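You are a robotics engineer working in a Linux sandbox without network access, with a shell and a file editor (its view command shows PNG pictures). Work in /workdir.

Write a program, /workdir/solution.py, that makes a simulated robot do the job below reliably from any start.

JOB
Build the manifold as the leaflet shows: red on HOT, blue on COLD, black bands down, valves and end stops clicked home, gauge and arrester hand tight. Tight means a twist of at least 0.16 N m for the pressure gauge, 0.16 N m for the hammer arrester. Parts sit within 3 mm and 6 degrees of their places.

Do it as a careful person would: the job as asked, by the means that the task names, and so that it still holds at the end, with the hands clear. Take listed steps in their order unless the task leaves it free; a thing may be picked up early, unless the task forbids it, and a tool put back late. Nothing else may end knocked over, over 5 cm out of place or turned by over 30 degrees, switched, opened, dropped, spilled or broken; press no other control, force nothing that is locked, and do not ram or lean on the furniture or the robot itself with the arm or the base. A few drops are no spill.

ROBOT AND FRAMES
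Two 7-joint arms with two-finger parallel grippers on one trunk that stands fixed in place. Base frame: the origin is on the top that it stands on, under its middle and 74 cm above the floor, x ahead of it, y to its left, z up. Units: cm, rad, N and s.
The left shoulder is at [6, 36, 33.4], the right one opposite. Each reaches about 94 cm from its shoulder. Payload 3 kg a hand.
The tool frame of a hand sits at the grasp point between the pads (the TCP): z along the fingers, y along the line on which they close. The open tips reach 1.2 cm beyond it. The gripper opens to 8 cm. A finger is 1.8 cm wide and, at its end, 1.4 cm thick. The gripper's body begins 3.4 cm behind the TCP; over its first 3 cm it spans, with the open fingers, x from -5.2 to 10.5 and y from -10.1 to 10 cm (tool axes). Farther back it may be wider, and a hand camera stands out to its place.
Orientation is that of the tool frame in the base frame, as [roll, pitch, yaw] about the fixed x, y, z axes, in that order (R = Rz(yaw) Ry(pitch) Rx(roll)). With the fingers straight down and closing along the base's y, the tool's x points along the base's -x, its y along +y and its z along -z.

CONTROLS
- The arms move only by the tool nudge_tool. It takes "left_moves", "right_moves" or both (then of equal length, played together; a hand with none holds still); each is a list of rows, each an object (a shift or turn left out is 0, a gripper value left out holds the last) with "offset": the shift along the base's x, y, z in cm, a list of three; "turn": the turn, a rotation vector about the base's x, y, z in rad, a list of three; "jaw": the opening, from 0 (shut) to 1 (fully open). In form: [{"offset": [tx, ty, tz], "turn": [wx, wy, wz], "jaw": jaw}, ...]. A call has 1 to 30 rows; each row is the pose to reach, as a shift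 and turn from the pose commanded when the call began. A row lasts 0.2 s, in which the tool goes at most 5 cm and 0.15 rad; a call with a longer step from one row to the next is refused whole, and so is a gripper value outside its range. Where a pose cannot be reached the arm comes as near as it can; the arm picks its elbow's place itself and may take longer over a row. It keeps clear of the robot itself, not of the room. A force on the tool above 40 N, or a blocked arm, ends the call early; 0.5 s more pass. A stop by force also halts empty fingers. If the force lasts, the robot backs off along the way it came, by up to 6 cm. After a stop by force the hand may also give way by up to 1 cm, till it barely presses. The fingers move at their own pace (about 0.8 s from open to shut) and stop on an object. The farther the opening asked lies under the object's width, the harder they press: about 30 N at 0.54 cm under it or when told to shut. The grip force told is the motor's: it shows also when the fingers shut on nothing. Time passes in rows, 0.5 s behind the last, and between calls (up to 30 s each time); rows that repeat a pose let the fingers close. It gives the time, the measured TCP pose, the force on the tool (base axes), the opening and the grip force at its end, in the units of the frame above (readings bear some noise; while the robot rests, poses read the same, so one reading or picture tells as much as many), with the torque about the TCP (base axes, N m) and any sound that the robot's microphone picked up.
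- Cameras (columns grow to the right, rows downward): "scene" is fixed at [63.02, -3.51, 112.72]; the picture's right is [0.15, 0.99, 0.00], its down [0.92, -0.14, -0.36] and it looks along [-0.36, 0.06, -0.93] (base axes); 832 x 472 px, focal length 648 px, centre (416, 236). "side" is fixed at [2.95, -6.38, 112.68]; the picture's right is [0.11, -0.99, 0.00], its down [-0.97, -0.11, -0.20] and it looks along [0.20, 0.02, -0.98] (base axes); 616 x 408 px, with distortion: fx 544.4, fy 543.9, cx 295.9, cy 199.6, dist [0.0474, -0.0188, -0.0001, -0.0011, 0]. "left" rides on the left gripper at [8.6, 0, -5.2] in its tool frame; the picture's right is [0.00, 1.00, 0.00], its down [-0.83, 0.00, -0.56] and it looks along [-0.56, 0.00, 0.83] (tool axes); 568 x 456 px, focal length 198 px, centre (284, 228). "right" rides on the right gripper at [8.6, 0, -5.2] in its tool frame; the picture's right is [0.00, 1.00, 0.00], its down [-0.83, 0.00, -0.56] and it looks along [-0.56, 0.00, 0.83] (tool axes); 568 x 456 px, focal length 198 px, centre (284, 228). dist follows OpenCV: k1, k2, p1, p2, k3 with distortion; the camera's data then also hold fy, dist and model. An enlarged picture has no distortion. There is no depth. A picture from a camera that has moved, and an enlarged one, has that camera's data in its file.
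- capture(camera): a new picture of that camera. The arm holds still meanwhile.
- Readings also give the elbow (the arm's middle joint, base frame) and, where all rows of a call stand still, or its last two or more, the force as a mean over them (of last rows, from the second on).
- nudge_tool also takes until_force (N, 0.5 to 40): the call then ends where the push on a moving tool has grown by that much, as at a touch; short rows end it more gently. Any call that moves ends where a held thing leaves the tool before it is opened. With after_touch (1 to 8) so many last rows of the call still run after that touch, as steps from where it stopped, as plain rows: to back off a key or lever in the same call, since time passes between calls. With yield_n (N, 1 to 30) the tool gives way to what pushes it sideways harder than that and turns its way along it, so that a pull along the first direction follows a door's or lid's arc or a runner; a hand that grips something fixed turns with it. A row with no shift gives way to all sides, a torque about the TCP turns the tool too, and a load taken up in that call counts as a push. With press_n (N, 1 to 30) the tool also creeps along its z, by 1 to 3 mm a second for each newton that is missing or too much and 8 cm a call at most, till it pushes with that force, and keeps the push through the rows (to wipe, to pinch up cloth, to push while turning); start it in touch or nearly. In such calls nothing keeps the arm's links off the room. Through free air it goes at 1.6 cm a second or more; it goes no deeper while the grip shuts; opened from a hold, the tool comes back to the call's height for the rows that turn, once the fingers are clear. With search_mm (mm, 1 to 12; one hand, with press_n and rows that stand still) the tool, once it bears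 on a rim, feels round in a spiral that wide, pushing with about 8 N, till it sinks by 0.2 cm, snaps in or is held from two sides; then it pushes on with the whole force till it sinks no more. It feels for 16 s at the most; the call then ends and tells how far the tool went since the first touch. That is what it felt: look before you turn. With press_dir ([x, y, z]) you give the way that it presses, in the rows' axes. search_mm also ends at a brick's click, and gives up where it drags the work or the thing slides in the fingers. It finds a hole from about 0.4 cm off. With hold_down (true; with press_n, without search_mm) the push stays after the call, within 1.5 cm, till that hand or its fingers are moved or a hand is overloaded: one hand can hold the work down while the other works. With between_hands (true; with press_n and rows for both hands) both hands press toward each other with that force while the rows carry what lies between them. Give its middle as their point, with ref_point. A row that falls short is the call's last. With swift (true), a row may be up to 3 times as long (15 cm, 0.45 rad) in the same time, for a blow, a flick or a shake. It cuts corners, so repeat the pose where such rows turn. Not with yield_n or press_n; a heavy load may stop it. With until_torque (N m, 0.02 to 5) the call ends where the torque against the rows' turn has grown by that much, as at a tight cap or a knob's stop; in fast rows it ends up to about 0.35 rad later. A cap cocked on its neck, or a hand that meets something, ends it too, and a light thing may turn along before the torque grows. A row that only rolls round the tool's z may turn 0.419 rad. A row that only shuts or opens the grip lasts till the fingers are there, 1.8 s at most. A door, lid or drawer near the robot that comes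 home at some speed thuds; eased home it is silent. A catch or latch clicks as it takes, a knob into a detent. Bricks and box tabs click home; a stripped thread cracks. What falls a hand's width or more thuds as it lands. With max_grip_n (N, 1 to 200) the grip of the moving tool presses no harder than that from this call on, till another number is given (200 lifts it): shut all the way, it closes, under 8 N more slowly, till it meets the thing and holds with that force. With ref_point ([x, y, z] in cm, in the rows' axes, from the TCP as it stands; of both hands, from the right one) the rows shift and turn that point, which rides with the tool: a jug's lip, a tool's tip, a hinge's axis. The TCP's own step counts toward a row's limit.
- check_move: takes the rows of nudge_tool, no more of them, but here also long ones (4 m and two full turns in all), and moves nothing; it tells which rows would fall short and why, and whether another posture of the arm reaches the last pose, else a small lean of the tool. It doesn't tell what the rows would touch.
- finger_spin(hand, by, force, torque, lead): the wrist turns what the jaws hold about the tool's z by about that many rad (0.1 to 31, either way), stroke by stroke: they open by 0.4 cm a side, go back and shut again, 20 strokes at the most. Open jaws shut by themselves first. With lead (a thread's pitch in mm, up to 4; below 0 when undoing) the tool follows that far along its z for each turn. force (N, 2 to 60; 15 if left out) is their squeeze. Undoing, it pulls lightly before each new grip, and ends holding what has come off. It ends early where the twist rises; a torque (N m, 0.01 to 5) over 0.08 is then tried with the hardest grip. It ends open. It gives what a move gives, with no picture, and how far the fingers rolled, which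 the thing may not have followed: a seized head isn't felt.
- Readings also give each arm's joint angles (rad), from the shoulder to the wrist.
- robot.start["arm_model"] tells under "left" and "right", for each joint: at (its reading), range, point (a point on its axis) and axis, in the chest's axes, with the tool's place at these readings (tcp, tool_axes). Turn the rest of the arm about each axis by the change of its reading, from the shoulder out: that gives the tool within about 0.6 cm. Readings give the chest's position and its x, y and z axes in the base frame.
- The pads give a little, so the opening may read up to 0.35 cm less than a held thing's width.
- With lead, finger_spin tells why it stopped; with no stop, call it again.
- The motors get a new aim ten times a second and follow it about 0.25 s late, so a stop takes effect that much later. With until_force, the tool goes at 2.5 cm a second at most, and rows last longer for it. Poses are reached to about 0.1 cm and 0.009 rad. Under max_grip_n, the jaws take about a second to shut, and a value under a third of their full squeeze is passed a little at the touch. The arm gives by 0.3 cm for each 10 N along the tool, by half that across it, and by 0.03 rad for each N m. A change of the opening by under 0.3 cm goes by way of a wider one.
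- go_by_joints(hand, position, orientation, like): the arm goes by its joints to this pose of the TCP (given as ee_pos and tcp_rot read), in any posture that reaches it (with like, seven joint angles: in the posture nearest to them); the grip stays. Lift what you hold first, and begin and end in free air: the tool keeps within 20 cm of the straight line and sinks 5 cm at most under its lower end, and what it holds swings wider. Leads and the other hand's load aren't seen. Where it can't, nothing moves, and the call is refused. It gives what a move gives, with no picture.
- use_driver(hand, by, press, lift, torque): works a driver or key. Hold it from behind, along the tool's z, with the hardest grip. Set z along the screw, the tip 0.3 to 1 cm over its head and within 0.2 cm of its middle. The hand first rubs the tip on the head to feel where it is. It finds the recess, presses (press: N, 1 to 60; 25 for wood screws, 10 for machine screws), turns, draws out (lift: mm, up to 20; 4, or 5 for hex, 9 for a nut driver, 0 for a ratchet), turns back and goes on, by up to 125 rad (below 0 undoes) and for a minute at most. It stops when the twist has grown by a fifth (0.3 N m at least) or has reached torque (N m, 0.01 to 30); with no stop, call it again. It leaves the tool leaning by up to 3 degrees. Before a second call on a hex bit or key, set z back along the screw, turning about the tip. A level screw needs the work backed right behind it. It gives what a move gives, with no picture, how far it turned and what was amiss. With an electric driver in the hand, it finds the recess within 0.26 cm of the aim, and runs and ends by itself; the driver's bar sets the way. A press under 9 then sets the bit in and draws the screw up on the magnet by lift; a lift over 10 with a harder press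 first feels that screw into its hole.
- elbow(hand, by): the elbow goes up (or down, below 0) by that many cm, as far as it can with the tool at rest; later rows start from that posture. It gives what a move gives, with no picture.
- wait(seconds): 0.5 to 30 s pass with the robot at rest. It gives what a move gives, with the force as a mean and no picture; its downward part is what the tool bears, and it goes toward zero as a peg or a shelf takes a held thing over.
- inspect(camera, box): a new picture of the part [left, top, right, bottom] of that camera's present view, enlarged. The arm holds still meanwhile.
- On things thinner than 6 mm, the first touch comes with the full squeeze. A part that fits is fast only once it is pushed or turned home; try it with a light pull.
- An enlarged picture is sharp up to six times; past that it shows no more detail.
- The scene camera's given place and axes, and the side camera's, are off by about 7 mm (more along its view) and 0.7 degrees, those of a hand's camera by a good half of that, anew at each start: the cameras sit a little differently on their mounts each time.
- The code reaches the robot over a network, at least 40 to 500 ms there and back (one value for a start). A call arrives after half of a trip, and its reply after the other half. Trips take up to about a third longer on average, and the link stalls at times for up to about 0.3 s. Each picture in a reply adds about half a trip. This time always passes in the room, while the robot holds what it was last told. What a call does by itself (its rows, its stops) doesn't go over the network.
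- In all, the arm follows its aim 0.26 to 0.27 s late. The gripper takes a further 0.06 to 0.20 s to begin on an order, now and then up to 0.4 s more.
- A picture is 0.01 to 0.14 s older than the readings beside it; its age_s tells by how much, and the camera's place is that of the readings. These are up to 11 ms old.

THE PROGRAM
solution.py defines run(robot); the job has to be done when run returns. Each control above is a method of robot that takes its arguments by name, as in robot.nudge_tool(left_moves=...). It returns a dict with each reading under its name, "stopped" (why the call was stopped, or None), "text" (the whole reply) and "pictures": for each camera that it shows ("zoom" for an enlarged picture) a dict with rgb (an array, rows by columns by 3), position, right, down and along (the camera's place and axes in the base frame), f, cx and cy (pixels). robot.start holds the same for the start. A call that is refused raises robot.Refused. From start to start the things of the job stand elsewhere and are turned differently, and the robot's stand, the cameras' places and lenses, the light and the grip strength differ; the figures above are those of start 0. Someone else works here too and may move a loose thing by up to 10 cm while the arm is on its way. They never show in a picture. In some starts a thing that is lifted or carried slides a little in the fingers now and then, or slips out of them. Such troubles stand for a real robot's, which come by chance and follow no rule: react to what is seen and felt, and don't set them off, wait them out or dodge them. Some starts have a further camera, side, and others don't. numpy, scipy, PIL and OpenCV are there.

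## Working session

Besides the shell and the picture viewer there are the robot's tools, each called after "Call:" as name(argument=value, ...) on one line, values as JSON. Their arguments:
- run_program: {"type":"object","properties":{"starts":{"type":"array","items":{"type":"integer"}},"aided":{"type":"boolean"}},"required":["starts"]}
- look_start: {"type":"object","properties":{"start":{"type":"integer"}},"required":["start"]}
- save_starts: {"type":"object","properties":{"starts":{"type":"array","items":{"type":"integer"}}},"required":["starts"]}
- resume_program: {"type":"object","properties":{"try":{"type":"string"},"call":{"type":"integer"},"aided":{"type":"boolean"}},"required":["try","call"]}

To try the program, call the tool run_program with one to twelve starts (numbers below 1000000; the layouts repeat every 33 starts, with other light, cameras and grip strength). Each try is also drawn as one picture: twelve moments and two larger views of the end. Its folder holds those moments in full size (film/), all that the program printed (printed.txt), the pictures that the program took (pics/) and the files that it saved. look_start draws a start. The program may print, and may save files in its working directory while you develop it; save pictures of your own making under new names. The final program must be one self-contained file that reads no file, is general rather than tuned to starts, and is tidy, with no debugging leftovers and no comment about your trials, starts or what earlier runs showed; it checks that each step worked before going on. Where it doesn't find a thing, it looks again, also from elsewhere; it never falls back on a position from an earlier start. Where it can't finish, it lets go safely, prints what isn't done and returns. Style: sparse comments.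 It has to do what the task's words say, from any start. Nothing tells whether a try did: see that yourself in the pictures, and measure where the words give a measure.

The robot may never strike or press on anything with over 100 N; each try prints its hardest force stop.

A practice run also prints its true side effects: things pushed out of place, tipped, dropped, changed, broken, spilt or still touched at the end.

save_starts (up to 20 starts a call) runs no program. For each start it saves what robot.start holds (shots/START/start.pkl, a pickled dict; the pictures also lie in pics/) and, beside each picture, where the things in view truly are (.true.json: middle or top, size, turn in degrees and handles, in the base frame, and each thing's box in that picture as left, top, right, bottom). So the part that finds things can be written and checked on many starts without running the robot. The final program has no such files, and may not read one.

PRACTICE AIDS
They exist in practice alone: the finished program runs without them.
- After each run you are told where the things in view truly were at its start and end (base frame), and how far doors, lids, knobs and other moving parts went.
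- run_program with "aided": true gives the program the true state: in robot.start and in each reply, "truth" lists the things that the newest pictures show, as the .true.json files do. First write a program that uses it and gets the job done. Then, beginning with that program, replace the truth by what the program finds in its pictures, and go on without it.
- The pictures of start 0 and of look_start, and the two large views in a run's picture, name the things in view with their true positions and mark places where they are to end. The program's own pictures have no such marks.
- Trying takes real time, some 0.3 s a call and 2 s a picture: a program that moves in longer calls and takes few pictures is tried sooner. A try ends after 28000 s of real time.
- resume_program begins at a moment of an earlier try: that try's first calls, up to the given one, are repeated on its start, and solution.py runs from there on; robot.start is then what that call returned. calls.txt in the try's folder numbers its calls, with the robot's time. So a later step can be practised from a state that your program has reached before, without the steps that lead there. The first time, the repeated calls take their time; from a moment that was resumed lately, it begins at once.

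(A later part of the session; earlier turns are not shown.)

Call:
run_program(starts=[991,992,994,995,997,998,999,1000,1001,1004,1005,1006])

```text
start 991: the program ran to its end; ended at 1644 s after 1048 calls; force stops 0; side effects: none; picture: runs/057_start991/film.png
truly, at the start (base frame, cm): red riser pipe middle [45.0, -34.5, 4.8], turned -90.0 degrees; blue riser pipe middle [45.0, -27.5, 4.8], turned -90.0 degrees; blue riser pipe middle [45.0, -20.5, 4.8], turned -90.0 degrees; red riser pipe middle [37.5, -34.5, 4.8], turned -90.0 degrees; blue riser pipe middle [37.5, -27.5, 4.8], turned -90.0 degrees; red riser pipe middle [37.5, -20.5, 4.8], turned -90.0 degrees; red stop valve middle [23.5, 39.0, 3.9], turned -90.0 degrees; blue stop valve middle [23.5, 32.0, 3.9], turned -90.0 degrees; blue stop valve middle [23.5, 25.0, 3.9], turned -90.0 degrees; red stop valve middle [35.9, 39.1, 3.9], turned -34.0 degrees; blue stop valve middle [32.4, 32.0, 3.9], turned -69.0 degrees; red stop valve middle [33.8, 26.2, 3.9], turned 97.0 degrees; push-fit end stop middle [18.3, -21.4, 2.2], turned 159.0 degrees; push-fit end stop middle [22.5, -27.5, 2.2], turned -90.0 degrees; push-fit end stop middle [4.1, -19.1, 1.3], turned 39.0 degrees; push-fit end stop middle [48.4, -18.2, 2.2], turned -23.0 degrees
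truly, at the end (base frame, cm): red riser pipe middle [37.3, -1.5, 15.8], turned -41.0 degrees; blue riser pipe middle [27.7, -1.5, 15.8], turned -47.0 degrees; blue riser pipe middle [27.7, 5.5, 15.8], turned -48.0 degrees; red riser pipe middle [37.3, -8.5, 15.7], turned -47.0 degrees; blue riser pipe middle [27.7, -8.4, 15.8], turned -52.0 degrees; red riser pipe middle [37.3, 5.6, 15.7], turned -63.0 degrees; red stop valve middle [36.8, -8.4, 10.7], turned -91.0 degrees; blue stop valve middle [27.2, -8.5, 10.7], turned -89.0 degrees; blue stop valve middle [27.1, -1.4, 10.7], turned -92.0 degrees; red stop valve middle [36.7, 5.6, 10.7], turned -91.0 degrees; blue stop valve middle [27.1, 5.5, 10.7], turned -91.0 degrees; red stop valve middle [36.7, -1.5, 10.7], turned -87.0 degrees; push-fit end stop middle [27.7, -1.5, 19.1], turned -153.0 degrees; push-fit end stop middle [27.7, 5.5, 19.1], turned -52.0 degrees; push-fit end stop middle [27.7, -8.3, 19.2], turned -33.0 degrees; push-fit end stop middle [37.3, -8.5, 19.1], turned 25.0 degrees
The manifold is built.

start 992: the program ran to its end; ended at 1989 s after 1143 calls; force stops 0; side effects: none; picture: runs/057_start992/film.png
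truly, at the start (base frame, cm): red riser pipe middle [50.0, -34.5, 4.8], turned -90.0 degrees; blue riser pipe middle [50.0, -27.5, 4.8], turned -90.0 degrees; blue riser pipe middle [50.0, -20.5, 4.8], turned -90.0 degrees; red riser pipe middle [42.5, -34.5, 4.8], turned -90.0 degrees; blue riser pipe middle [42.5, -27.5, 4.8], turned -90.0 degrees; red riser pipe middle [42.5, -20.5, 4.8], turned -90.0 degrees; red stop valve middle [27.2, 40.2, 3.9], turned -124.0 degrees; blue stop valve middle [28.5, 32.0, 3.9], turned -90.0 degrees; blue stop valve middle [28.5, 25.0, 3.9], turned -90.0 degrees; red stop valve middle [35.7, 40.7, 3.9], turned -156.0 degrees; blue stop valve middle [36.0, 32.0, 3.9], turned -90.0 degrees; red stop valve middle [36.0, 25.0, 3.9], turned -90.0 degrees; push-fit end stop middle [27.5, -20.5, 2.2], turned -90.0 degrees; push-fit end stop middle [31.6, -27.9, 2.2], turned -84.0 degrees; push-fit end stop middle [24.2, -33.6, 2.2], turned 24.0 degrees; push-fit end stop middle [36.9, -16.9, 2.2], turned 152.0 degrees
truly, at the end (base frame, cm): red riser pipe middle [42.2, -1.5, 15.8], turned -47.0 degrees; blue riser pipe middle [32.6, 5.5, 15.8], turned -41.0 degrees; blue riser pipe middle [32.6, -1.5, 15.9], turned -57.0 degrees; red riser pipe middle [42.1, -8.5, 15.8], turned -52.0 degrees; blue riser pipe middle [32.6, -8.5, 15.8], turned -62.0 degrees; red riser pipe middle [42.2, 5.5, 15.9], turned -62.0 degrees; red stop valve middle [41.7, -8.4, 10.7], turned -89.0 degrees; blue stop valve middle [32.1, -8.5, 10.7], turned -91.0 degrees; blue stop valve middle [32.0, -1.5, 10.8], turned -91.0 degrees; red stop valve middle [41.6, -1.4, 10.7], turned -90.0 degrees; blue stop valve middle [32.0, 5.6, 10.7], turned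 -95.0 degrees; red stop valve middle [41.6, 5.6, 10.8], turned -90.0 degrees; push-fit end stop middle [32.6, 5.5, 19.1], turned -36.0 degrees; push-fit end stop middle [42.1, -8.5, 19.2], turned -36.0 degrees; push-fit end stop middle [32.7, -8.5, 19.2], turned 148.0 degrees; push-fit end stop middle [32.6, -1.5, 19.2], turned 174.0 degrees
valve 1 on HOT: the valve slipped out of the fingers
The manifold is built.

start 994: the program ran to its end; ended at 1938 s after 1310 calls; force stops 0; side effects: none; picture: runs/057_start994/film.png
truly, at the start (base frame, cm): red riser pipe middle [50.0, -34.5, 4.8], turned -90.0 degrees; blue riser pipe middle [50.0, -27.5, 4.8], turned -90.0 degrees; blue riser pipe middle [50.0, -20.5, 4.8], turned -90.0 degrees; red riser pipe middle [42.5, -34.5, 4.8], turned -90.0 degrees; blue riser pipe middle [42.5, -27.5, 4.8], turned -90.0 degrees; red riser pipe middle [42.5, -20.5, 4.8], turned -90.0 degrees; red stop valve middle [28.5, 39.0, 3.9], turned -90.0 degrees; blue stop valve middle [28.8, 44.6, 3.9], turned -162.0 degrees; blue stop valve middle [25.5, 25.7, 3.9], turned 63.0 degrees; red stop valve middle [36.0, 39.0, 3.9], turned -90.0 degrees; blue stop valve middle [39.1, 34.0, 3.9], turned -95.0 degrees; red stop valve middle [36.0, 25.0, 3.9], turned -90.0 degrees; push-fit end stop middle [23.9, -17.6, 2.2], turned -71.0 degrees; push-fit end stop middle [18.5, -23.2, 1.2], turned -91.0 degrees; push-fit end stop middle [27.5, -37.4, 2.2], turned -21.0 degrees; push-fit end stop middle [43.7, -17.0, 2.2], turned 176.0 degrees
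truly, at the end (base frame, cm): red riser pipe middle [42.3, -8.4, 15.8], turned -54.0 degrees; blue riser pipe middle [32.7, -1.3, 15.8], turned -40.0 degrees; blue riser pipe middle [32.7, 5.5, 15.9], turned -52.0 degrees; red riser pipe middle [42.3, -1.4, 15.8], turned -46.0 degrees; blue riser pipe middle [32.7, -8.3, 15.8], turned -60.0 degrees; red riser pipe middle [42.2, 5.6, 15.7], turned -68.0 degrees; red stop valve middle [41.8, -8.4, 10.7], turned -89.0 degrees; blue stop valve middle [32.2, -8.4, 10.7], turned -90.0 degrees; blue stop valve middle [32.1, -1.4, 10.7], turned -90.0 degrees; red stop valve middle [41.7, -1.4, 10.7], turned -92.0 degrees; blue stop valve middle [32.1, 5.6, 10.8], turned -90.0 degrees; red stop valve middle [41.7, 5.6, 10.7], turned -89.0 degrees; push-fit end stop middle [42.4, -1.4, 19.1], turned -28.0 degrees; push-fit end stop middle [32.7, -8.3, 19.1], turned 177.0 degrees; push-fit end stop middle [32.7, 5.5, 19.2], turned 33.0 degrees; push-fit end stop middle [32.7, -1.3, 19.1], turned 170.0 degrees
end stop 2 on COLD: the hand did not get to the end stop
end stop 2 on COLD: the hand did not get to the end stop
The manifold is built.

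start 995: the program ran to its end; ended at 1978 s after 1241 calls; force stops 0; side effects: none; picture: runs/057_start995/film.png
truly, at the start (base frame, cm): red riser pipe middle [45.0, -34.5, 4.8], turned -90.0 degrees; blue riser pipe middle [45.0, -27.5, 4.8], turned -90.0 degrees; blue riser pipe middle [45.0, -20.5, 4.8], turned -90.0 degrees; red riser pipe middle [37.5, -34.5, 4.8], turned -90.0 degrees; blue riser pipe middle [37.5, -27.5, 4.8], turned -90.0 degrees; red riser pipe middle [37.5, -20.5, 4.8], turned -90.0 degrees; red stop valve middle [23.5, 39.0, 3.9], turned -90.0 degrees; blue stop valve middle [23.5, 32.0, 3.9], turned -90.0 degrees; blue stop valve middle [23.5, 25.0, 3.9], turned -90.0 degrees; red stop valve middle [31.0, 39.0, 3.9], turned -90.0 degrees; blue stop valve middle [31.0, 32.0, 3.9], turned -90.0 degrees; red stop valve middle [30.9, 26.3, 3.9], turned 30.0 degrees; push-fit end stop middle [11.2, -21.4, 1.3], turned -123.0 degrees; push-fit end stop middle [23.6, -28.2, 2.2], turned 39.0 degrees; push-fit end stop middle [25.0, -40.2, 2.2], turned 103.0 degrees; push-fit end stop middle [29.0, -20.5, 2.2], turned -90.0 degrees
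truly, at the end (base frame, cm): red riser pipe middle [37.4, -1.2, 15.8], turned -46.0 degrees; blue riser pipe middle [27.8, -1.3, 15.7], turned -41.0 degrees; blue riser pipe middle [27.7, 5.7, 15.9], turned -47.0 degrees; red riser pipe middle [37.4, -8.3, 15.8], turned -47.0 degrees; blue riser pipe middle [27.8, -8.2, 15.8], turned -57.0 degrees; red riser pipe middle [37.4, 5.7, 15.8], turned -64.0 degrees; red stop valve middle [36.8, -8.3, 10.7], turned -92.0 degrees; blue stop valve middle [27.2, -8.3, 10.7], turned -88.0 degrees; blue stop valve middle [27.2, -1.2, 10.7], turned -90.0 degrees; red stop valve middle [36.8, 5.7, 10.7], turned -89.0 degrees; blue stop valve middle [27.2, 5.7, 10.8], turned -90.0 degrees; red stop valve middle [36.8, -1.2, 10.7], turned -92.0 degrees; push-fit end stop middle [27.8, -1.3, 19.1], turned -93.0 degrees; push-fit end stop middle [27.7, 5.7, 19.2], turned 87.0 degrees; push-fit end stop middle [37.4, -1.2, 19.1], turned -116.0 degrees; push-fit end stop middle [37.4, 5.7, 19.1], turned -77.0 degrees
valve 1 on COLD: the valve slipped out of the fingers
end stop 1 on COLD: the end stop slipped out of the fingers
end stop 2 on COLD: the end stop slipped out of the fingers
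end stop 3 on COLD: the right arm was stopped on its way: stopped in row 4 (right hand): the arm was blocked (arm near the robot's body); the commanded pose is now the measured one
The manifold is built.

start 997: the program ran to its end; ended at 2015 s after 1096 calls; force stops 0; side effects: none; picture: runs/057_start997/film.png
truly, at the start (base frame, cm): red riser pipe middle [45.0, -34.5, 4.8], turned -90.0 degrees; blue riser pipe middle [45.0, -27.5, 4.8], turned -90.0 degrees; blue riser pipe middle [45.0, -20.5, 4.8], turned -90.0 degrees; red riser pipe middle [37.5, -34.5, 4.8], turned -90.0 degrees; blue riser pipe middle [37.5, -27.5, 4.8], turned -90.0 degrees; red riser pipe middle [37.5, -20.5, 4.8], turned -90.0 degrees; red stop valve middle [23.5, 39.0, 3.9], turned -90.0 degrees; blue stop valve middle [23.4, 32.5, 3.9], turned 54.0 degrees; blue stop valve middle [23.5, 25.0, 3.9], turned -90.0 degrees; red stop valve middle [31.0, 39.0, 3.9], turned -90.0 degrees; blue stop valve middle [31.0, 32.0, 3.9], turned -90.0 degrees; red stop valve middle [29.7, 26.5, 3.9], turned 114.0 degrees; push-fit end stop middle [15.0, -15.8, 1.3], turned -20.0 degrees; push-fit end stop middle [22.5, -27.5, 2.2], turned -90.0 degrees; push-fit end stop middle [7.0, -23.0, 1.3], turned -159.0 degrees; push-fit end stop middle [26.6, -18.1, 2.2], turned -67.0 degrees
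truly, at the end (base frame, cm): red riser pipe middle [37.3, -1.4, 15.8], turned -40.0 degrees; blue riser pipe middle [27.7, -1.5, 15.7], turned -40.0 degrees; blue riser pipe middle [27.6, 5.5, 15.8], turned -48.0 degrees; red riser pipe middle [37.4, -8.3, 15.7], turned -49.0 degrees; blue riser pipe middle [27.7, -8.4, 15.8], turned -57.0 degrees; red riser pipe middle [37.2, 5.7, 15.8], turned -61.0 degrees; red stop valve middle [36.8, -8.3, 10.7], turned -90.0 degrees; blue stop valve middle [27.2, -8.4, 10.7], turned -89.0 degrees; blue stop valve middle [27.1, -1.4, 10.7], turned -91.0 degrees; red stop valve middle [36.7, 5.7, 10.7], turned -90.0 degrees; blue stop valve middle [27.1, 5.6, 10.7], turned -90.0 degrees; red stop valve middle [36.7, -1.3, 10.7], turned -92.0 degrees; push-fit end stop middle [27.7, -1.5, 19.1], turned -130.0 degrees; push-fit end stop middle [37.4, -8.3, 19.1], turned 14.0 degrees; push-fit end stop middle [27.6, -8.4, 19.2], turned 120.0 degrees; push-fit end stop middle [27.6, 5.5, 19.1], turned 36.0 degrees
The manifold is built.

start 998: the program ran to its end; ended at 1729 s after 1138 calls; force stops 1, the hardest at 40 N; side effects: none; picture: runs/057_start998/film.png
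truly, at the start (base frame, cm): red riser pipe middle [50.0, -34.5, 4.8], turned -90.0 degrees; blue riser pipe middle [50.0, -27.5, 4.8], turned -90.0 degrees; blue riser pipe middle [50.0, -20.5, 4.8], turned -90.0 degrees; red riser pipe middle [42.5, -34.5, 4.8], turned -90.0 degrees; blue riser pipe middle [42.5, -27.5, 4.8], turned -90.0 degrees; red riser pipe middle [42.5, -20.5, 4.8], turned -90.0 degrees; red stop valve middle [28.5, 39.0, 3.9], turned -90.0 degrees; blue stop valve middle [28.5, 32.0, 3.9], turned -90.0 degrees; blue stop valve middle [28.5, 25.0, 3.9], turned -90.0 degrees; red stop valve middle [34.7, 40.0, 3.9], turned 117.0 degrees; blue stop valve middle [37.8, 32.8, 3.9], turned -32.0 degrees; red stop valve middle [36.0, 25.0, 3.9], turned -90.0 degrees; push-fit end stop middle [11.8, -15.8, 1.3], turned -87.0 degrees; push-fit end stop middle [29.6, -30.4, 2.2], turned -166.0 degrees; push-fit end stop middle [18.5, -30.7, 1.3], turned 109.0 degrees; push-fit end stop middle [34.0, -20.5, 2.2], turned -90.0 degrees
truly, at the end (base frame, cm): red riser pipe middle [42.0, 5.9, 15.8], turned -40.0 degrees; blue riser pipe middle [32.6, -8.2, 15.8], turned -53.0 degrees; blue riser pipe middle [32.5, 5.8, 15.8], turned -53.0 degrees; red riser pipe middle [42.1, -1.1, 15.7], turned -47.0 degrees; blue riser pipe middle [32.5, -1.2, 15.7], turned -51.0 degrees; red riser pipe middle [42.2, -8.0, 15.8], turned -78.0 degrees; red stop valve middle [41.6, -8.0, 10.7], turned -89.0 degrees; blue stop valve middle [32.0, -8.1, 10.7], turned -91.0 degrees; blue stop valve middle [32.0, -1.1, 10.7], turned -91.0 degrees; red stop valve middle [41.6, -1.0, 10.7], turned -90.0 degrees; blue stop valve middle [31.9, 5.9, 10.7], turned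 -91.0 degrees; red stop valve middle [41.5, 6.0, 10.7], turned -90.0 degrees; push-fit end stop middle [32.5, -1.2, 19.1], turned -13.0 degrees; push-fit end stop middle [32.4, 5.8, 19.2], turned -113.0 degrees; push-fit end stop middle [32.5, -8.3, 19.1], turned 58.0 degrees; push-fit end stop middle [42.0, 5.9, 19.1], turned -70.0 degrees
The manifold is built.

start 999: the program ran to its end; ended at 1886 s after 1205 calls; force stops 0; side effects: none; picture: runs/057_start999/film.png
truly, at the start (base frame, cm): red riser pipe middle [45.0, -34.5, 4.8], turned -90.0 degrees; blue riser pipe middle [45.0, -27.5, 4.8], turned -90.0 degrees; blue riser pipe middle [45.0, -20.5, 4.8], turned -90.0 degrees; red riser pipe middle [37.5, -34.5, 4.8], turned -90.0 degrees; blue riser pipe middle [37.5, -27.5, 4.8], turned -90.0 degrees; red riser pipe middle [37.5, -20.5, 4.8], turned -90.0 degrees; red stop valve middle [23.5, 39.0, 3.9], turned -90.0 degrees; blue stop valve middle [23.5, 32.0, 3.9], turned -90.0 degrees; blue stop valve middle [23.5, 25.0, 3.9], turned -90.0 degrees; red stop valve middle [31.0, 39.0, 3.9], turned -90.0 degrees; blue stop valve middle [29.6, 32.0, 3.9], turned 167.0 degrees; red stop valve middle [31.0, 25.0, 3.9], turned -90.0 degrees; push-fit end stop middle [22.5, -20.5, 2.2], turned -90.0 degrees; push-fit end stop middle [22.5, -27.5, 2.2], turned -90.0 degrees; push-fit end stop middle [26.8, -41.3, 2.2], turned -130.0 degrees; push-fit end stop middle [29.0, -20.5, 2.2], turned -90.0 degrees
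truly, at the end (base frame, cm): red riser pipe middle [37.4, -1.5, 15.8], turned -41.0 degrees; blue riser pipe middle [27.7, -1.4, 15.9], turned -41.0 degrees; blue riser pipe middle [27.6, 5.6, 15.8], turned -47.0 degrees; red riser pipe middle [37.2, -8.4, 15.8], turned -45.0 degrees; blue riser pipe middle [27.7, -8.5, 15.7], turned -58.0 degrees; red riser pipe middle [37.3, 5.5, 15.8], turned -63.0 degrees; red stop valve middle [36.7, -8.4, 10.7], turned -92.0 degrees; blue stop valve middle [27.1, 5.6, 10.7], turned -90.0 degrees; blue stop valve middle [27.2, -1.4, 10.8], turned -92.0 degrees; red stop valve middle [36.8, -1.4, 10.7], turned -94.0 degrees; blue stop valve middle [27.1, -8.4, 10.7], turned -89.0 degrees; red stop valve middle [36.8, 5.6, 10.7], turned -89.0 degrees; push-fit end stop middle [27.7, -8.5, 19.1], turned -32.0 degrees; push-fit end stop middle [27.7, -1.4, 19.2], turned -77.0 degrees; push-fit end stop middle [27.6, 5.6, 19.2], turned -88.0 degrees; push-fit end stop middle [37.2, -8.4, 19.1], turned -57.0 degrees
The manifold is built.

start 1000: the program ran to its end; ended at 1713 s after 1150 calls; force stops 0; side effects: none; picture: runs/057_start1000/film.png
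truly, at the start (base frame, cm): red riser pipe middle [45.0, -34.5, 4.8], turned -90.0 degrees; blue riser pipe middle [45.0, -27.5, 4.8], turned -90.0 degrees; blue riser pipe middle [45.0, -20.5, 4.8], turned -90.0 degrees; red riser pipe middle [37.5, -34.5, 4.8], turned -90.0 degrees; blue riser pipe middle [37.5, -27.5, 4.8], turned -90.0 degrees; red riser pipe middle [37.5, -20.5, 4.8], turned -90.0 degrees; red stop valve middle [23.5, 39.0, 3.9], turned -90.0 degrees; blue stop valve middle [23.5, 32.0, 3.9], turned -90.0 degrees; blue stop valve middle [23.5, 25.0, 3.9], turned -90.0 degrees; red stop valve middle [33.6, 39.9, 3.9], turned 30.0 degrees; blue stop valve middle [31.0, 32.0, 3.9], turned -90.0 degrees; red stop valve middle [29.9, 24.1, 3.9], turned -87.0 degrees; push-fit end stop middle [11.8, -14.3, 1.3], turned 84.0 degrees; push-fit end stop middle [17.6, -23.5, 2.2], turned 120.0 degrees; push-fit end stop middle [22.5, -40.9, 2.2], turned 71.0 degrees; push-fit end stop middle [30.5, -17.7, 2.2], turned -173.0 degrees
truly, at the end (base frame, cm): red riser pipe middle [37.3, 5.5, 15.8], turned -37.0 degrees; blue riser pipe middle [27.7, -1.4, 15.7], turned -42.0 degrees; blue riser pipe middle [27.7, 5.5, 15.8], turned -48.0 degrees; red riser pipe middle [37.3, -8.4, 15.8], turned -47.0 degrees; blue riser pipe middle [27.7, -8.4, 15.8], turned -57.0 degrees; red riser pipe middle [37.3, -1.4, 15.8], turned -71.0 degrees; red stop valve middle [36.8, -8.4, 10.7], turned -91.0 degrees; blue stop valve middle [27.2, -8.4, 10.7], turned -90.0 degrees; blue stop valve middle [27.2, -1.4, 10.7], turned -91.0 degrees; red stop valve middle [36.8, -1.4, 10.7], turned -96.0 degrees; blue stop valve middle [27.2, 5.6, 10.7], turned -90.0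 degrees; red stop valve middle [36.8, 5.6, 10.7], turned -91.0 degrees; push-fit end stop middle [27.7, 5.5, 19.2], turned 113.0 degrees; push-fit end stop middle [27.7, -8.4, 19.1], turned 134.0 degrees; push-fit end stop middle [27.7, -1.4, 19.1], turned 24.0 degrees; push-fit end stop middle [37.3, -8.4, 19.1], turned -166.0 degrees
end stop 3 on COLD: the end stop is not where it was
The manifold is built.

start 1001: the program ran to its end; ended at 1827 s after 1159 calls; force stops 0; side effects: none; picture: runs/057_start1001/film.png
truly, at the start (base frame, cm): red riser pipe middle [45.0, -34.5, 4.8], turned -90.0 degrees; blue riser pipe middle [45.0, -27.5, 4.8], turned -90.0 degrees; blue riser pipe middle [45.0, -20.5, 4.8], turned -90.0 degrees; red riser pipe middle [37.5, -34.5, 4.8], turned -90.0 degrees; blue riser pipe middle [37.5, -27.5, 4.8], turned -90.0 degrees; red riser pipe middle [37.5, -20.5, 4.8], turned -90.0 degrees; red stop valve middle [23.5, 39.0, 3.9], turned -90.0 degrees; blue stop valve middle [23.5, 32.0, 3.9], turned -90.0 degrees; blue stop valve middle [23.5, 25.0, 3.9], turned -90.0 degrees; red stop valve middle [31.0, 39.0, 3.9], turned -90.0 degrees; blue stop valve middle [31.0, 32.0, 3.9], turned -90.0 degrees; red stop valve middle [34.7, 25.9, 3.9], turned 143.0 degrees; push-fit end stop middle [18.9, -21.5, 2.2], turned 10.0 degrees; push-fit end stop middle [23.5, -28.4, 2.2], turned -179.0 degrees; push-fit end stop middle [17.8, -40.0, 2.2], turned -90.0 degrees; push-fit end stop middle [41.0, -22.0, 2.2], turned 1.0 degrees
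truly, at the end (base frame, cm): red riser pipe middle [37.2, 5.4, 15.8], turned -36.0 degrees; blue riser pipe middle [27.7, -1.6, 15.8], turned -40.0 degrees; blue riser pipe middle [27.6, 5.4, 15.8], turned -47.0 degrees; red riser pipe middle [37.3, -8.6, 15.8], turned -46.0 degrees; blue riser pipe middle [27.6, -8.5, 15.8], turned -37.0 degrees; red riser pipe middle [37.3, -1.4, 15.8], turned -67.0 degrees; red stop valve middle [36.7, -8.5, 10.7], turned -91.0 degrees; blue stop valve middle [27.1, -8.6, 10.7], turned -88.0 degrees; blue stop valve middle [27.1, -1.5, 10.7], turned -91.0 degrees; red stop valve middle [36.7, 5.5, 10.7], turned -89.0 degrees; blue stop valve middle [27.1, 5.5, 10.7], turned -91.0 degrees; red stop valve middle [36.7, -1.5, 10.7], turned -90.0 degrees; push-fit end stop middle [27.6, 5.4, 19.1], turned 35.0 degrees; push-fit end stop middle [37.2, -8.6, 19.1], turned -64.0 degrees; push-fit end stop middle [27.6, -8.5, 19.1], turned -122.0 degrees; push-fit end stop middle [27.7, -1.6, 19.1], turned 105.0 degrees
The manifold is built.

start 1004: the program ran to its end; ended at 1704 s after 1126 calls; force stops 0; side effects: none; picture: runs/057_start1004/film.png
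truly, at the start (base frame, cm): red riser pipe middle [50.0, -34.5, 4.8], turned -90.0 degrees; blue riser pipe middle [50.0, -27.5, 4.8], turned -90.0 degrees; blue riser pipe middle [50.0, -20.5, 4.8], turned -90.0 degrees; red riser pipe middle [42.5, -34.5, 4.8], turned -90.0 degrees; blue riser pipe middle [42.5, -27.5, 4.8], turned -90.0 degrees; red riser pipe middle [42.5, -20.5, 4.8], turned -90.0 degrees; red stop valve middle [28.5, 39.0, 3.9], turned -90.0 degrees; blue stop valve middle [30.3, 44.6, 3.9], turned 113.0 degrees; blue stop valve middle [28.5, 25.0, 3.9], turned -90.0 degrees; red stop valve middle [38.8, 37.0, 3.9], turned -93.0 degrees; blue stop valve middle [36.0, 32.0, 3.9], turned -90.0 degrees; red stop valve middle [36.0, 25.0, 3.9], turned -90.0 degrees; push-fit end stop middle [16.0, -13.6, 1.3], turned -5.0 degrees; push-fit end stop middle [22.0, -27.3, 2.2], turned 95.0 degrees; push-fit end stop middle [23.6, -36.8, 2.2], turned 151.0 degrees; push-fit end stop middle [54.4, -5.1, 2.2], turned 156.0 degrees
truly, at the end (base frame, cm): red riser pipe middle [42.4, -8.5, 15.8], turned -51.0 degrees; blue riser pipe middle [32.7, -8.4, 15.8], turned -52.0 degrees; blue riser pipe middle [32.7, 5.5, 15.8], turned -52.0 degrees; red riser pipe middle [42.3, 5.6, 15.8], turned -41.0 degrees; blue riser pipe middle [32.7, -1.5, 15.7], turned -51.0 degrees; red riser pipe middle [42.4, -1.4, 15.8], turned -73.0 degrees; red stop valve middle [41.9, -8.4, 10.7], turned -91.0 degrees; blue stop valve middle [32.3, -8.4, 10.7], turned -89.0 degrees; blue stop valve middle [32.2, -1.4, 10.7], turned -90.0 degrees; red stop valve middle [41.8, 5.6, 10.7], turned -90.0 degrees; blue stop valve middle [32.2, 5.6, 10.8], turned -93.0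 degrees; red stop valve middle [41.8, -1.4, 10.7], turned -89.0 degrees; push-fit end stop middle [32.7, 5.4, 19.2], turned 13.0 degrees; push-fit end stop middle [32.7, -1.5, 19.1], turned -160.0 degrees; push-fit end stop middle [32.7, -8.3, 19.1], turned 164.0 degrees; push-fit end stop middle [42.3, 5.6, 19.1], turned -71.0 degrees
The manifold is built.

start 1005: the program ran to its end; ended at 1738 s after 1090 calls; force stops 1, the hardest at 40 N; side effects: none; picture: runs/057_start1005/film.png
truly, at the start (base frame, cm): red riser pipe middle [45.0, -34.5, 4.8], turned -90.0 degrees; blue riser pipe middle [45.0, -27.5, 4.8], turned -90.0 degrees; blue riser pipe middle [45.0, -20.5, 4.8], turned -90.0 degrees; red riser pipe middle [37.5, -34.5, 4.8], turned -90.0 degrees; blue riser pipe middle [37.5, -27.5, 4.8], turned -90.0 degrees; red riser pipe middle [37.5, -20.5, 4.8], turned -90.0 degrees; red stop valve middle [23.5, 39.0, 3.9], turned -90.0 degrees; blue stop valve middle [23.5, 32.0, 3.9], turned -90.0 degrees; blue stop valve middle [23.5, 25.0, 3.9], turned -90.0 degrees; red stop valve middle [33.1, 38.9, 3.9], turned -170.0 degrees; blue stop valve middle [31.0, 32.0, 3.9], turned -90.0 degrees; red stop valve middle [31.0, 25.0, 3.9], turned -90.0 degrees; push-fit end stop middle [21.9, -17.4, 2.2], turned -77.0 degrees; push-fit end stop middle [23.8, -28.4, 2.2], turned -75.0 degrees; push-fit end stop middle [24.5, -41.4, 2.2], turned 167.0 degrees; push-fit end stop middle [45.1, -16.9, 2.2], turned 95.0 degrees
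truly, at the end (base frame, cm): red riser pipe middle [37.3, -1.4, 15.8], turned -42.0 degrees; blue riser pipe middle [27.7, -1.4, 15.8], turned -40.0 degrees; blue riser pipe middle [27.6, 5.5, 15.8], turned -47.0 degrees; red riser pipe middle [37.3, -8.5, 15.8], turned -50.0 degrees; blue riser pipe middle [27.6, -8.5, 15.8], turned -52.0 degrees; red riser pipe middle [37.2, 5.4, 15.8], turned -62.0 degrees; red stop valve middle [36.8, -8.5, 10.7], turned -90.0 degrees; blue stop valve middle [27.2, -8.5, 10.7], turned -90.0 degrees; blue stop valve middle [27.2, -1.5, 10.7], turned -91.0 degrees; red stop valve middle [36.8, -1.5, 10.7], turned -89.0 degrees; blue stop valve middle [27.2, 5.5, 10.7], turned -90.0 degrees; red stop valve middle [36.8, 5.5, 10.7], turned -90.0 degrees; push-fit end stop middle [27.7, -1.4, 19.1], turned -119.0 degrees; push-fit end stop middle [37.4, -8.5, 19.1], turned 32.0 degrees; push-fit end stop middle [27.6, 5.4, 19.1], turned -104.0 degrees; push-fit end stop middle [27.6, -8.4, 19.2], turned 107.0 degrees
The manifold is built.

start 1006: the program ran to its end; ended at 1644 s after 1055 calls; force stops 0; side effects: none; picture: runs/057_start1006/film.png
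truly, at the start (base frame, cm): red riser pipe middle [50.0, -39.5, 4.8], turned -90.0 degrees; blue riser pipe middle [50.0, -32.5, 4.8], turned -90.0 degrees; blue riser pipe middle [50.0, -25.5, 4.8], turned -90.0 degrees; red riser pipe middle [42.5, -39.5, 4.8], turned -90.0 degrees; blue riser pipe middle [42.5, -32.5, 4.8], turned -90.0 degrees; red riser pipe middle [42.5, -25.5, 4.8], turned -90.0 degrees; red stop valve middle [28.5, 34.0, 3.9], turned -90.0 degrees; blue stop valve middle [28.5, 27.0, 3.9], turned -90.0 degrees; blue stop valve middle [28.5, 20.0, 3.9], turned -90.0 degrees; red stop valve middle [38.6, 34.5, 3.9], turned 159.0 degrees; blue stop valve middle [36.0, 27.0, 3.9], turned -90.0 degrees; red stop valve middle [36.0, 20.0, 3.9], turned -90.0 degrees; push-fit end stop middle [27.5, -25.5, 2.2], turned -90.0 degrees; push-fit end stop middle [27.5, -32.5, 2.2], turned -90.0 degrees; push-fit end stop middle [22.3, -35.9, 2.2], turned -70.0 degrees; push-fit end stop middle [38.2, -25.8, 2.2], turned -90.0 degrees
truly, at the end (base frame, cm): red riser pipe middle [42.2, -13.4, 15.7], turned -54.0 degrees; blue riser pipe middle [32.7, -6.5, 15.9], turned -46.0 degrees; blue riser pipe middle [32.7, 0.5, 15.7], turned -50.0 degrees; red riser pipe middle [42.3, -6.3, 15.8], turned -48.0 degrees; blue riser pipe middle [32.6, -13.4, 15.7], turned -56.0 degrees; red riser pipe middle [42.3, 0.6, 15.8], turned -61.0 degrees; red stop valve middle [41.8, -13.4, 10.7], turned -91.0 degrees; blue stop valve middle [32.2, -13.4, 10.7], turned -90.0 degrees; blue stop valve middle [32.2, -6.4, 10.8], turned -91.0 degrees; red stop valve middle [41.8, -6.4, 10.7], turned -89.0 degrees; blue stop valve middle [32.1, 0.6, 10.7], turned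 -90.0 degrees; red stop valve middle [41.7, 0.6, 10.7], turned -87.0 degrees; push-fit end stop middle [32.7, -6.5, 19.2], turned -27.0 degrees; push-fit end stop middle [32.6, 0.5, 19.1], turned -35.0 degrees; push-fit end stop middle [32.6, -13.4, 19.1], turned -116.0 degrees; push-fit end stop middle [42.2, -13.4, 19.1], turned -17.0 degrees
The manifold is built.
```

```bash
cd /workdir && sed -n 481,625p solution.py && cat dev/hook.py && ls dev && ls runs/048_start331 runs/045_start* | head -40
```

```text
def all_hulls(parts, grow=0.0):
    return [hull for part in parts for hull in part.hulls(grow)]


def settle(guess, views, others, ground):
    """Fits a resting part to the views, with its colour, its right end up and its handle."""
    def fitted(*poses):
        return [refine(pose, views, others, ground, (1, 1, 1, *[0.015 if pose.standing else 0.2] * 3)) for pose in poses]

    def sunk(fit):
        return max(-fit.gaps(ground)[1] - fit.shape.sunk - 0.25, 0)

    fits = fitted(guess, guess.reversed()) if guess.shape is RISER or not guess.upright else fitted(guess)
    if guess.shape is STOP and (not guess.upright or sunk(fits[0]) or fits[0].match < 0.6):
        resting = np.r_[guess.middle[:2], ground.height(ground.bare, guess.middle) + STOP.radius]
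        rivals = [(guess.middle, UP)] + [(resting, axis) for axis in (UP, *heading(np.arange(8) * np.pi / 4))]
        fits += fitted(*(Part(STOP, middle - axis * STOP.length / 2, frame(axis, [0.8, 0.6, 0.013])) for middle, axis in rivals))
    agreement, contrast = likeness(fits, views, others)
    return dress(fits[np.argmax([fit.match + 0.05 * fit.upright - sunk(fit) for fit in fits] + agreement + 0.5 * contrast)], views)


def dress(part, views, lead=0.0):
    """Settles a part's colour, and where a valve's handle points; it takes a lead of that much to overrule what the part has."""
    if part.shape is VALVE:
        rolls = part.R @ turn(np.outer(np.arange(0, 2 * np.pi, 0.01), UP))
        points, band = part.p + HANDLE_POINTS @ rolls.transpose(0, 2, 1), part.hulls(0.15)[2:3]
    elif part.shape is RISER:
        rolls, points, band = [part.R], part.at(np.linspace(3, 7.5, 20)[None, :, None]), []
    else:
        return part

    def shown(left_out):
        seen = sum(view.trust(part.middle) * view.colours(points)[..., RED:BLUE + 1]
                   * (1 - sample(view.cover(left_out).view(np.uint8), view.project(points)))[..., None] for view in views)
        return ndi.gaussian_filter1d(seen.mean(1), 8, axis=0, mode="wrap")

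    rough = shown(band)
    if lead and rough[0, part.colour - RED] + lead > rough.max():
        return part
    roll, colour = np.unravel_index(rough.argmax(), rough.shape)
    near = np.abs(wrap(0.01 * (np.arange(len(rolls)) - roll))) < 0.8
    return replace(part, R=rolls[np.argmax(shown([])[:, colour] * near)], colour=RED + int(colour))


def true_handle(part, views, others, ground):
    """A valve turned a little, to where the edges of its handle show."""
    for _ in range(2 * (part.shape is VALVE)):
        guess = Part(HANDLE, np.array([2.2, -1.5, 3.1]), frame([0, 1, 0], UP)).carried(part.p, part.R)
        handle = refine(guess, views, others, ground, (0.15, 0.3, 0.03, 0.01, 0.01, 0.15), part.R, 0.3).within(part.p, part.R)
        if handle.match > (0.55 if len(views) < 3 else 0.3):
            part = replace(part, R=part.R @ turn(UP * (0.8 * bearing(handle.middle) + 0.2 * (bearing(handle.R[:, 2]) - np.pi / 2))))
    return part


def edge_offsets(part, view, reach, hidden, ground):
    """For points on the part's outline: the direction across it, and how far off the picture shows that edge."""
    points, across, before, behind = part.shape.outline((view.eye - part.p) @ part.R)
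    points, across = part.p + points @ part.R.T, across @ part.R.T
    sight = points[:, None] + unit(view.eye - points)[:, None] * np.arange(0, 4, 0.4)[:, None]
    under = ground.height(ground.bare, sight)
    bare = ((under < 2) | (sight[..., 2] > under + 0.2)).all(1)
    pixel = np.linalg.norm(view.eye - part.middle) / view.f
    step, span = 0.5 * pixel, int(max(4, 0.2 / pixel))
    offsets = step * np.arange(-int(reach / step) - span - 2, int(reach / step) + span + 3)
    uv = view.project(points[:, None] + across[:, None] * offsets[:, None])
    clear = bare & view.shows(uv).all(1) & (sample(hidden, uv).max(1) == 0)
    pixels = sample(view.rgb, uv)
    says = np.cumsum(np.einsum("nsk,nk->ns", view.materials(pixels), WORTH[behind] - WORTH[before]), 1)
    change = (says[:, 2 * span:] - 2 * says[:, span:-span] + says[:, :-2 * span]) / span
    slope = np.linalg.norm(np.diff(ndi.gaussian_filter1d(np.sqrt(pixels + 12), 1.5, axis=1), axis=1), axis=-1)[:, span:1 - span]
    middles = offsets[span:-span] + step / 2
    peak = (slope * ramp(change, 0.2, 1.5) * (1.5 - np.abs(middles) / (reach + pixel))).argmax(1)
    rows, near = np.arange(len(peak)), np.abs(np.arange(len(middles)) - peak[:, None]) <= 3
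    weight = np.maximum(slope - 0.5 * slope[rows, peak, None], 1e-9) * near
    found = weight @ middles / weight.sum(1)
    return points[clear], across[clear], found[clear], (ramp(change[rows, peak], 0.3, 1.0) / (0.02 + 0.4 * pixel))[clear]


def refine(part, views, others, ground, give, axes=np.eye(3), reach=0.4):
    """Fits the pose to the edges in the views; give is how far it may shift along and turn about the axes.
    Returns the fitted part, whose match is the share of its outline that was found."""
    guess, fit = part, replace(part)
    views = [view for view in views if view.sees(part.middle)]
    hidden = [hiding(part, view, others) for view in views]
    prior = np.kron(np.eye(2), axes.T) / np.array(give)[:, None]
    fit.match = 0.0
    for wide in np.geomspace(reach, 0.1, 5) if views else ():
        points, across, found, sure = map(np.concatenate, zip(*(edge_offsets(fit, v, wide, h, ground) for v, h in zip(views, hidden))))
        if (sure > 0).sum() < 12:
            return replace(guess, match=0.0)
        rows = np.c_[across, np.cross(points - fit.middle, across)]
        drift, step = np.r_[fit.middle - guess.middle, rotvec(fit.R @ guess.R.T)], np.zeros(6)
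        for scale in (0.7 * wide, 0.4 * wide, 0.25 * wide, 0.25 * wide):
            weight = 0.1 * sure ** 2 / (1 + ((rows @ step - found) / scale) ** 2)
            step = np.linalg.solve(rows.T * weight @ rows + prior.T @ prior, rows.T @ (weight * found) - prior.T @ prior @ drift)
        middle, fit.R = fit.middle + step[:3], turn(step[3:]) @ fit.R
        fit.p = middle - fit.R[:, 2] * fit.shape.length / 2
        fit.match = np.mean((sure > 0) & (np.abs(rows @ step - found) < 0.1))
    return fit


def likeness(poses, views, others):
    """For rival poses of one thing: how well the colours in the views agree with each, and how plainly its white
    collet or black band stands out from the rest."""
    first, seen, colours, weights = poses[0], [], [], []
    reach = np.hypot(first.shape.length / 2, first.shape.radius) + max(np.linalg.norm(pose.middle - first.middle) for pose in poses)
    grid = plane((-reach, -reach), (reach, reach), first.shape.radius / 14, 0).reshape(-1, 3)
    for view in views:
        points = first.middle + grid @ frame(view.eye - first.middle, [0.8, 0.6, 0.013]).T
        uv = view.project(points)
        clear = view.shows(uv) & (sample(hiding(first, view, others), uv) == 0)
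        seen.append(view.materials(sample(view.rgb, uv)[clear]))
        colours.append([pose.shape.cast((view.eye - pose.p) @ pose.R, (points[clear] - view.eye) @ pose.R)[1] for pose in poses])
        weights.append(np.full(clear.sum(), min(view.f / np.linalg.norm(view.eye - first.middle), 20) ** 2))
    shares = (np.hstack(colours)[..., None] == np.arange(WOOD)) * np.concatenate(weights)[:, None]
    sums, areas = shares.transpose(0, 2, 1) @ np.concatenate(seen), shares.sum(1)
    whole = areas.sum(1).max() + 1e-9
    mark = BLACK if first.shape is RISER else WHITE
    marked = sums[..., mark] / (areas + 0.01 * whole)
    return (sums * WORTH[:WOOD]).sum((1, 2)) / whole, marked[:, mark] - np.delete(marked, mark, 1).max(1)


def hiding(part, view, others):
    return view.cover([hull for hull in others if not behind_part(hull, part, view)]).view(np.uint8)


def behind_part(hull, part, view):
    return np.linalg.norm(hull - view.eye, axis=1).min() > np.linalg.norm(part.middle - view.eye) + part.shape.length / 3


# ---------------------------------------------------------------- the board

STUB_TOP, PORT_TOP, MAT_TOP = 9.88, 8.2, 0.9
COLD, HOT = -4.8, 4.8
STUBS = np.array([[x, y, STUB_TOP] for x in (COLD, HOT) for y in (-7.0, 0.0, 7.0)])
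PORT_Y = 14.3
LABELS = {BLUE: -9.2, RED: 11.9}
MAT = box([-16.0, -40.5, 0], [18.0, 47.5, MAT_TOP])
WOODWORK = [box([-11.0, -12.5, 0], [13.5, 19.5, 2.8]), *(box([x - 2, -35, 0], [x + 2, -17, 2.8]) for x in (5.0, 12.5)),
            *(box([7.8, y - 1.7, 0], [11.2, y + 1.7, 2.8]) for y in (28.0, 38.0))]
TRAY = [box([-26, 49.9, 0], [35, 90, 5.3]), box([-26, 51.5, 0], [35, 90, 9.5])]
TABLE = box([-26, -40.5, 0], [32, 49, 0])
HEADER = Shape("header", (0, 30.5, 1.6, COPPER, COPPER), (6.7, 8.1, 1.95, PAINT, PAINT), (21.7, 23.1, 1.95, PAINT, PAINT))
STUB = Shape("stub", (0, 4.0, 0.635, COPPER, COPPER), (0, 1.6, 0.9, COPPER, COPPER))
PORT = Shape("port", (0, 2.5, 1.15, BRASS, BRASS))


# ---- dev hooks
import time as _t, pickle as _pk, traceback as _tb
np.set_printoptions(precision=2, suppress=True, linewidth=200)
_S = dict(clock=0, t0=_t.time(), views=[], job=None, n=0)
def _f(v): return ','.join('%.2f' % x for x in np.ravel(v))
def _yl(R): return 'y%.2f l%.2f' % (wrap(bearing(R[:, 1]) - np.pi / 2), np.arcsin(R[2, 0]))
import builtins as _b
def log(*a):
    with open('log.txt', 'a') as f: _b.print('[%d %.0f]' % (_S['n'], _S['clock']), *a, file=f)
def print(*a): log('PRINT', *a); _b.print(*[str(x)[:200] if 'Traceback' not in str(x) else x for x in a])
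def _wrap(cls, name, before=None, after=None):
    f = getattr(cls, name)
    def g(self, *a, **k):
        if before: before(self, *a, **k)
        r = f(self, *a, **k)
        if after: after(self, r, *a, **k)
        return r
    setattr(cls, name, g)
def _read(self, r, reply):
    _S['clock'] = reply['clock']
    if self.stopped and 'as was asked' not in self.stopped and 'force on the tool changed' not in self.stopped: log('  stopped:', self.stopped[:150])
    if reply.get('heard') and reply['heard'] != 'snap': log('  heard', reply['heard'])
    for k in reply:
        if 'short' in k or 'reach' in k: log('  ', k[:20], str(reply[k])[:160], _f(self.joints), _f(self.p), _yl(self.R), 'roll %.2f' % self.posture(self.p, self.R)[1])
_wrap(Arm, 'read', after=_read)
_wrap(Arm, 'follow', after=lambda s, r, legs, opening=None: (abs(s.joints[2]) > .8 or abs(s.joints[4]) > 1.5 ) and log('  joints', s.name, _f(s.joints), _f(s.p), _yl(s.R), 'roll %.2f' % s.posture(s.p, s.R)[1]))
_wrap(Arm, 'can_follow', after=lambda s, r, poses: r or log('  cannot follow', s.name, _f(poses[-1][0]), _yl(poses[-1][1]), 'roll %.2f' % s.posture(*poses[-1])[1], _S['why'], _f(s.joints)))
def _look(self, v, point=None, half=None):
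    _S['views'].append(dict(hand=self.name, p=v.p, R=v.R, width=self.width, jpg=cv2.imencode('.jpg', v.rgb, [1, 97])[1], f=v.f, cx=v.centre[0], cy=v.centre[1], n=_S['n'], point=point, half=half, notes=[]))
    v.k = len(_S['views']) - 1
_wrap(Arm, 'look', after=_look)
def _pp(p): return (p.shape.name, p.p, p.R, p.colour, p.match)
def _d(p): return '%s%s(%s%s m%.2f)' % ({None: '', RED: 'r', BLUE: 'b'}[p.colour], p.shape.name[:3], _f(p.p), '' if p.R[2, 2] > .9995 else ' ax ' + _f(p.R[:, 2]), p.match)
def _search(self, r, views, centre, radius):
    log('search', _f(centre), radius, 'views', views[0].k if views else None, len(views), [sum(p.shape is s for p in self.loose) for s in SHAPES],
        *[_d(p) for p in self.loose if np.linalg.norm((p.middle - centre)[:2]) < radius and (radius < 30 or p.match < .55 or not p.upright)], 'missing', [s.name for s in self.missing()])
_wrap(Job, 'search', after=_search)
_wrap(Job, 'find_jig', after=lambda s, r: log('board', _f(s.board.p), '%.4f' % s.board.yaw, *[_f(a.camera.error * [1, 1, 1, 100, 100, 100]) for a in s.arms]))
_wrap(Job, 'take_hold', before=lambda s, g, *a: log('GRASP', g.arm.name, _d(g.part), _yl(g.R), 'cost %.1f open %.1f' % (g.cost, g.opening)),
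      after=lambda s, r, g, *a: log('  held', _d(s.arm.held), 'w', s.arm.width))
def _confirm(self, r, part, views):
    _S['views'][views[-1].k]['notes'].append(('confirm', _pp(r)))
    if _S.get('v', 1) > 1 or r.match < .6 or np.linalg.norm(r.middle - part.middle) > .2: log('  confirm v%d' % views[-1].k, _f(r.middle - part.middle), 'm%.2f' % r.match)
_wrap(Job, 'confirm', after=_confirm)
def _ch(self, r):
    a = self.arm; _S['views'][-1]['notes'].append(('hold', _pp(a.held.carried(a.p, a.R)), _pp(_S['h'].carried(a.p, a.R))))
    log('  hold v%d' % (len(_S['views']) - 1), r, 'd', _f(a.held.p - _S['h'].p), _f(np.degrees(rotvec(a.held.R @ _S['h'].R.T))), 'm%.2f' % a.held.match, _yl(a.R))
_wrap(Job, 'check_hold', before=lambda s: _S.update(h=s.arm.held), after=_ch)
def _foot(s, seat): return _f(s.arm.held.carried(s.arm.p, s.arm.R).p - seat.goal.p)
_wrap(Job, 'insert', after=lambda s, r, seat, *a: log('  insert', seat.name, r, _foot(s, seat)))
_wrap(Arm, 'lower', after=lambda s, r, *a: r or log('  touch', _f(s.load.p if s.held else s.p), 'F', _f(s.force - s.zero)))
_wrap(Arm, 'is_caught', before=lambda s, *a: _S.update(z=_f(s.load.p) + ' F ' + _f(s.force - s.zero)), after=lambda s, r, *a: log('  caught', r, _S['z'], _f(_S['F'][-2])))
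_wrap(Arm, 'unload', before=lambda s: _S.update(u=_f(s.force - s.zero)))
_S['F'] = []
_wrap(Job, 'set_down', before=lambda s, seat, *a: log('set_down', len(a)), after=lambda s, r, seat, *a: log('  put', _d(s.loose[-1]), _yl(s.arm.R)))
_wrap(Job, 'press_home', after=lambda s, r, seat: (r and 'snap' in s.arm.heard) or log('  press_home', r, _S['u'], _foot(s, seat)))
_wrap(Job, 'tighten', before=lambda s, f: log('  spun', _f(s.arm.p)), after=lambda s, r, f: log('  tight', r, _f(s.arm.p), _f(_S['M'][-12:])))
_S['M'] = []
_wrap(Arm, 'move', before=lambda s, *a, **k: 'search_mm' in k and log('  SEARCH', _f(s.load.p), _f(s.force)), after=lambda s, r, *a, **k: (_S['M'].append(s.moment[2]), _S['F'].append(s.force - s.zero)))
def _insp(self, r, seats):
    for s in seats:
        if s.part: _S['views'][-1]['notes'].append(('seat', _pp(s.part)))
        log('inspect v%d' % (len(_S['views']) - 1), s.name, s.fast, s.part and ('d ' + _f(s.part.middle - s.goal.middle) + ' r ' + _f(np.degrees(rotvec(s.part.R @ s.goal.R.T))) + ' m%.2f' % s.part.match),
            *['| T %s y%d t%d' % (_f(np.array(t['centre']) - s.goal.middle - .5 * s.goal.R[:, 0] * (s.goal.shape is VALVE)), t['yaw'], t['tilt']) for t in _S.get('truth', []) if 'centre' in t and np.linalg.norm(t['centre'] - s.goal.middle) < 1.5])
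_wrap(Job, 'inspect', after=_insp)
_wrap(Job, 'track', before=lambda s, *a: _S.update(g=s.seats[2].goal), after=lambda s, r, *a: np.linalg.norm(s.seats[2].goal.p - _S['g'].p) > .04 and log('  track', _f(s.seats[2].goal.p - _S['g'].p), '%.4f' % (bearing(-s.seats[2].goal.R[:, 0]) - s.board.yaw)))
_wrap(Arm, 'unwind', before=lambda s, p: log('  unwind', s.name, _f(s.joints)), after=lambda s, r, p: log('   ->', _f(s.joints)))
_wrap(Job, 'bring_out', before=lambda s, seat: _S.setdefault('first', [_pp(p) for p in s.loose]))
_wrap(Job, '__init__', after=lambda s, r, robot: _S.update(job=s))
class _Count:
    def __init__(s, r): s.r = r; s.start = r.start; s.Refused = r.Refused
    def __getattr__(s, k):
        def g(**kw):
            _S['n'] += 1
            o = getattr(s.r, k)(**kw)
            if o.get('truth'): _S['truth'] = o['truth']
            if k == 'check_move': _S['why'] = [str(v)[:110] for k, v in o.items() if 'short' in k]
            return o
        return g
_run = run
def run(robot):
    try: _run(_Count(robot))
    except Exception: print(_tb.format_exc())
    j = _S['job']
    _pk.dump(dict(views=_S['views'], cams={a.name: (a.camera.error, a.camera.wood) for a in j.arms}, board=j.board and (j.board.p, j.board.yaw), fixed=j.fixed, loose=[_pp(p) for p in j.loose], first=_S.get('first')), open('views.pkl', 'wb'))
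    log('end')
base.py
cal0.pkl
cal1.pkl
cal11.pkl
cal12.pkl
cal14.pkl
cal18.pkl
cal19.pkl
cal21.pkl
cal22.pkl
cal23.pkl
cal3.pkl
cal4.pkl
cal6.pkl
cal8.pkl
collect1.py
dd.sh
drop.py
dry.py
ed.py
geo1.py
geo2.py
geo3.py
geo4.py
geo5.py
geo6.py
hdl.pkl
hook.py
kin.py
lib.py
only_survey.py
parts0.pkl
parts1.pkl
parts11.pkl
parts12.pkl
parts14.pkl
parts18.pkl
parts19.pkl
parts21.pkl
parts22.pkl
parts23.pkl
parts3.pkl
parts4.pkl
parts6.pkl
parts8.pkl
probe.pkl
rv.py
stubs.pkl
t18.py
t_23.py
t_23b.py
t_23c.py
t_28.py
t_board.py
t_cal.py
t_cls.py
t_cover.py
t_crop.py
t_det.py
t_dim.py
t_dress.py
t_dress2.py
t_dress3.py
t_dress4.py
t_h2.py
t_h3.py
t_hand.py
t_hdl.py
t_hdl2.py
t_hold.py
t_hold2.py
t_hold3.py
t_leaf.py
t_lie.py
t_like.py
t_list.py
t_lv.py
t_mv.py
t_ortho.py
t_plan.py
t_port.py
t_probe.py
t_probe2.py
t_probe3.py
t_ref.py
t_sc.py
t_ss.py
t_survey.py
t_tr.py
t_tr2.py
t_vst.py
t_yaw.py
x_drop.py
x_hex.py
x_probe.py
x_tilt.py
x_touch.py
x_valve.py
runs/045_start0:
calls.txt
film.png
log.txt
printed.txt
solution.py
views.pkl

runs/045_start1:
calls.txt
film.png
log.txt
printed.txt
solution.py
views.pkl

runs/045_start11:
calls.txt
film.png
log.txt
printed.txt
solution.py
views.pkl

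runs/045_start18:
calls.txt
film.png
log.txt
printed.txt
solution.py
views.pkl

runs/045_start2:
calls.txt
film.png
log.txt
printed.txt
solution.py
views.pkl
```

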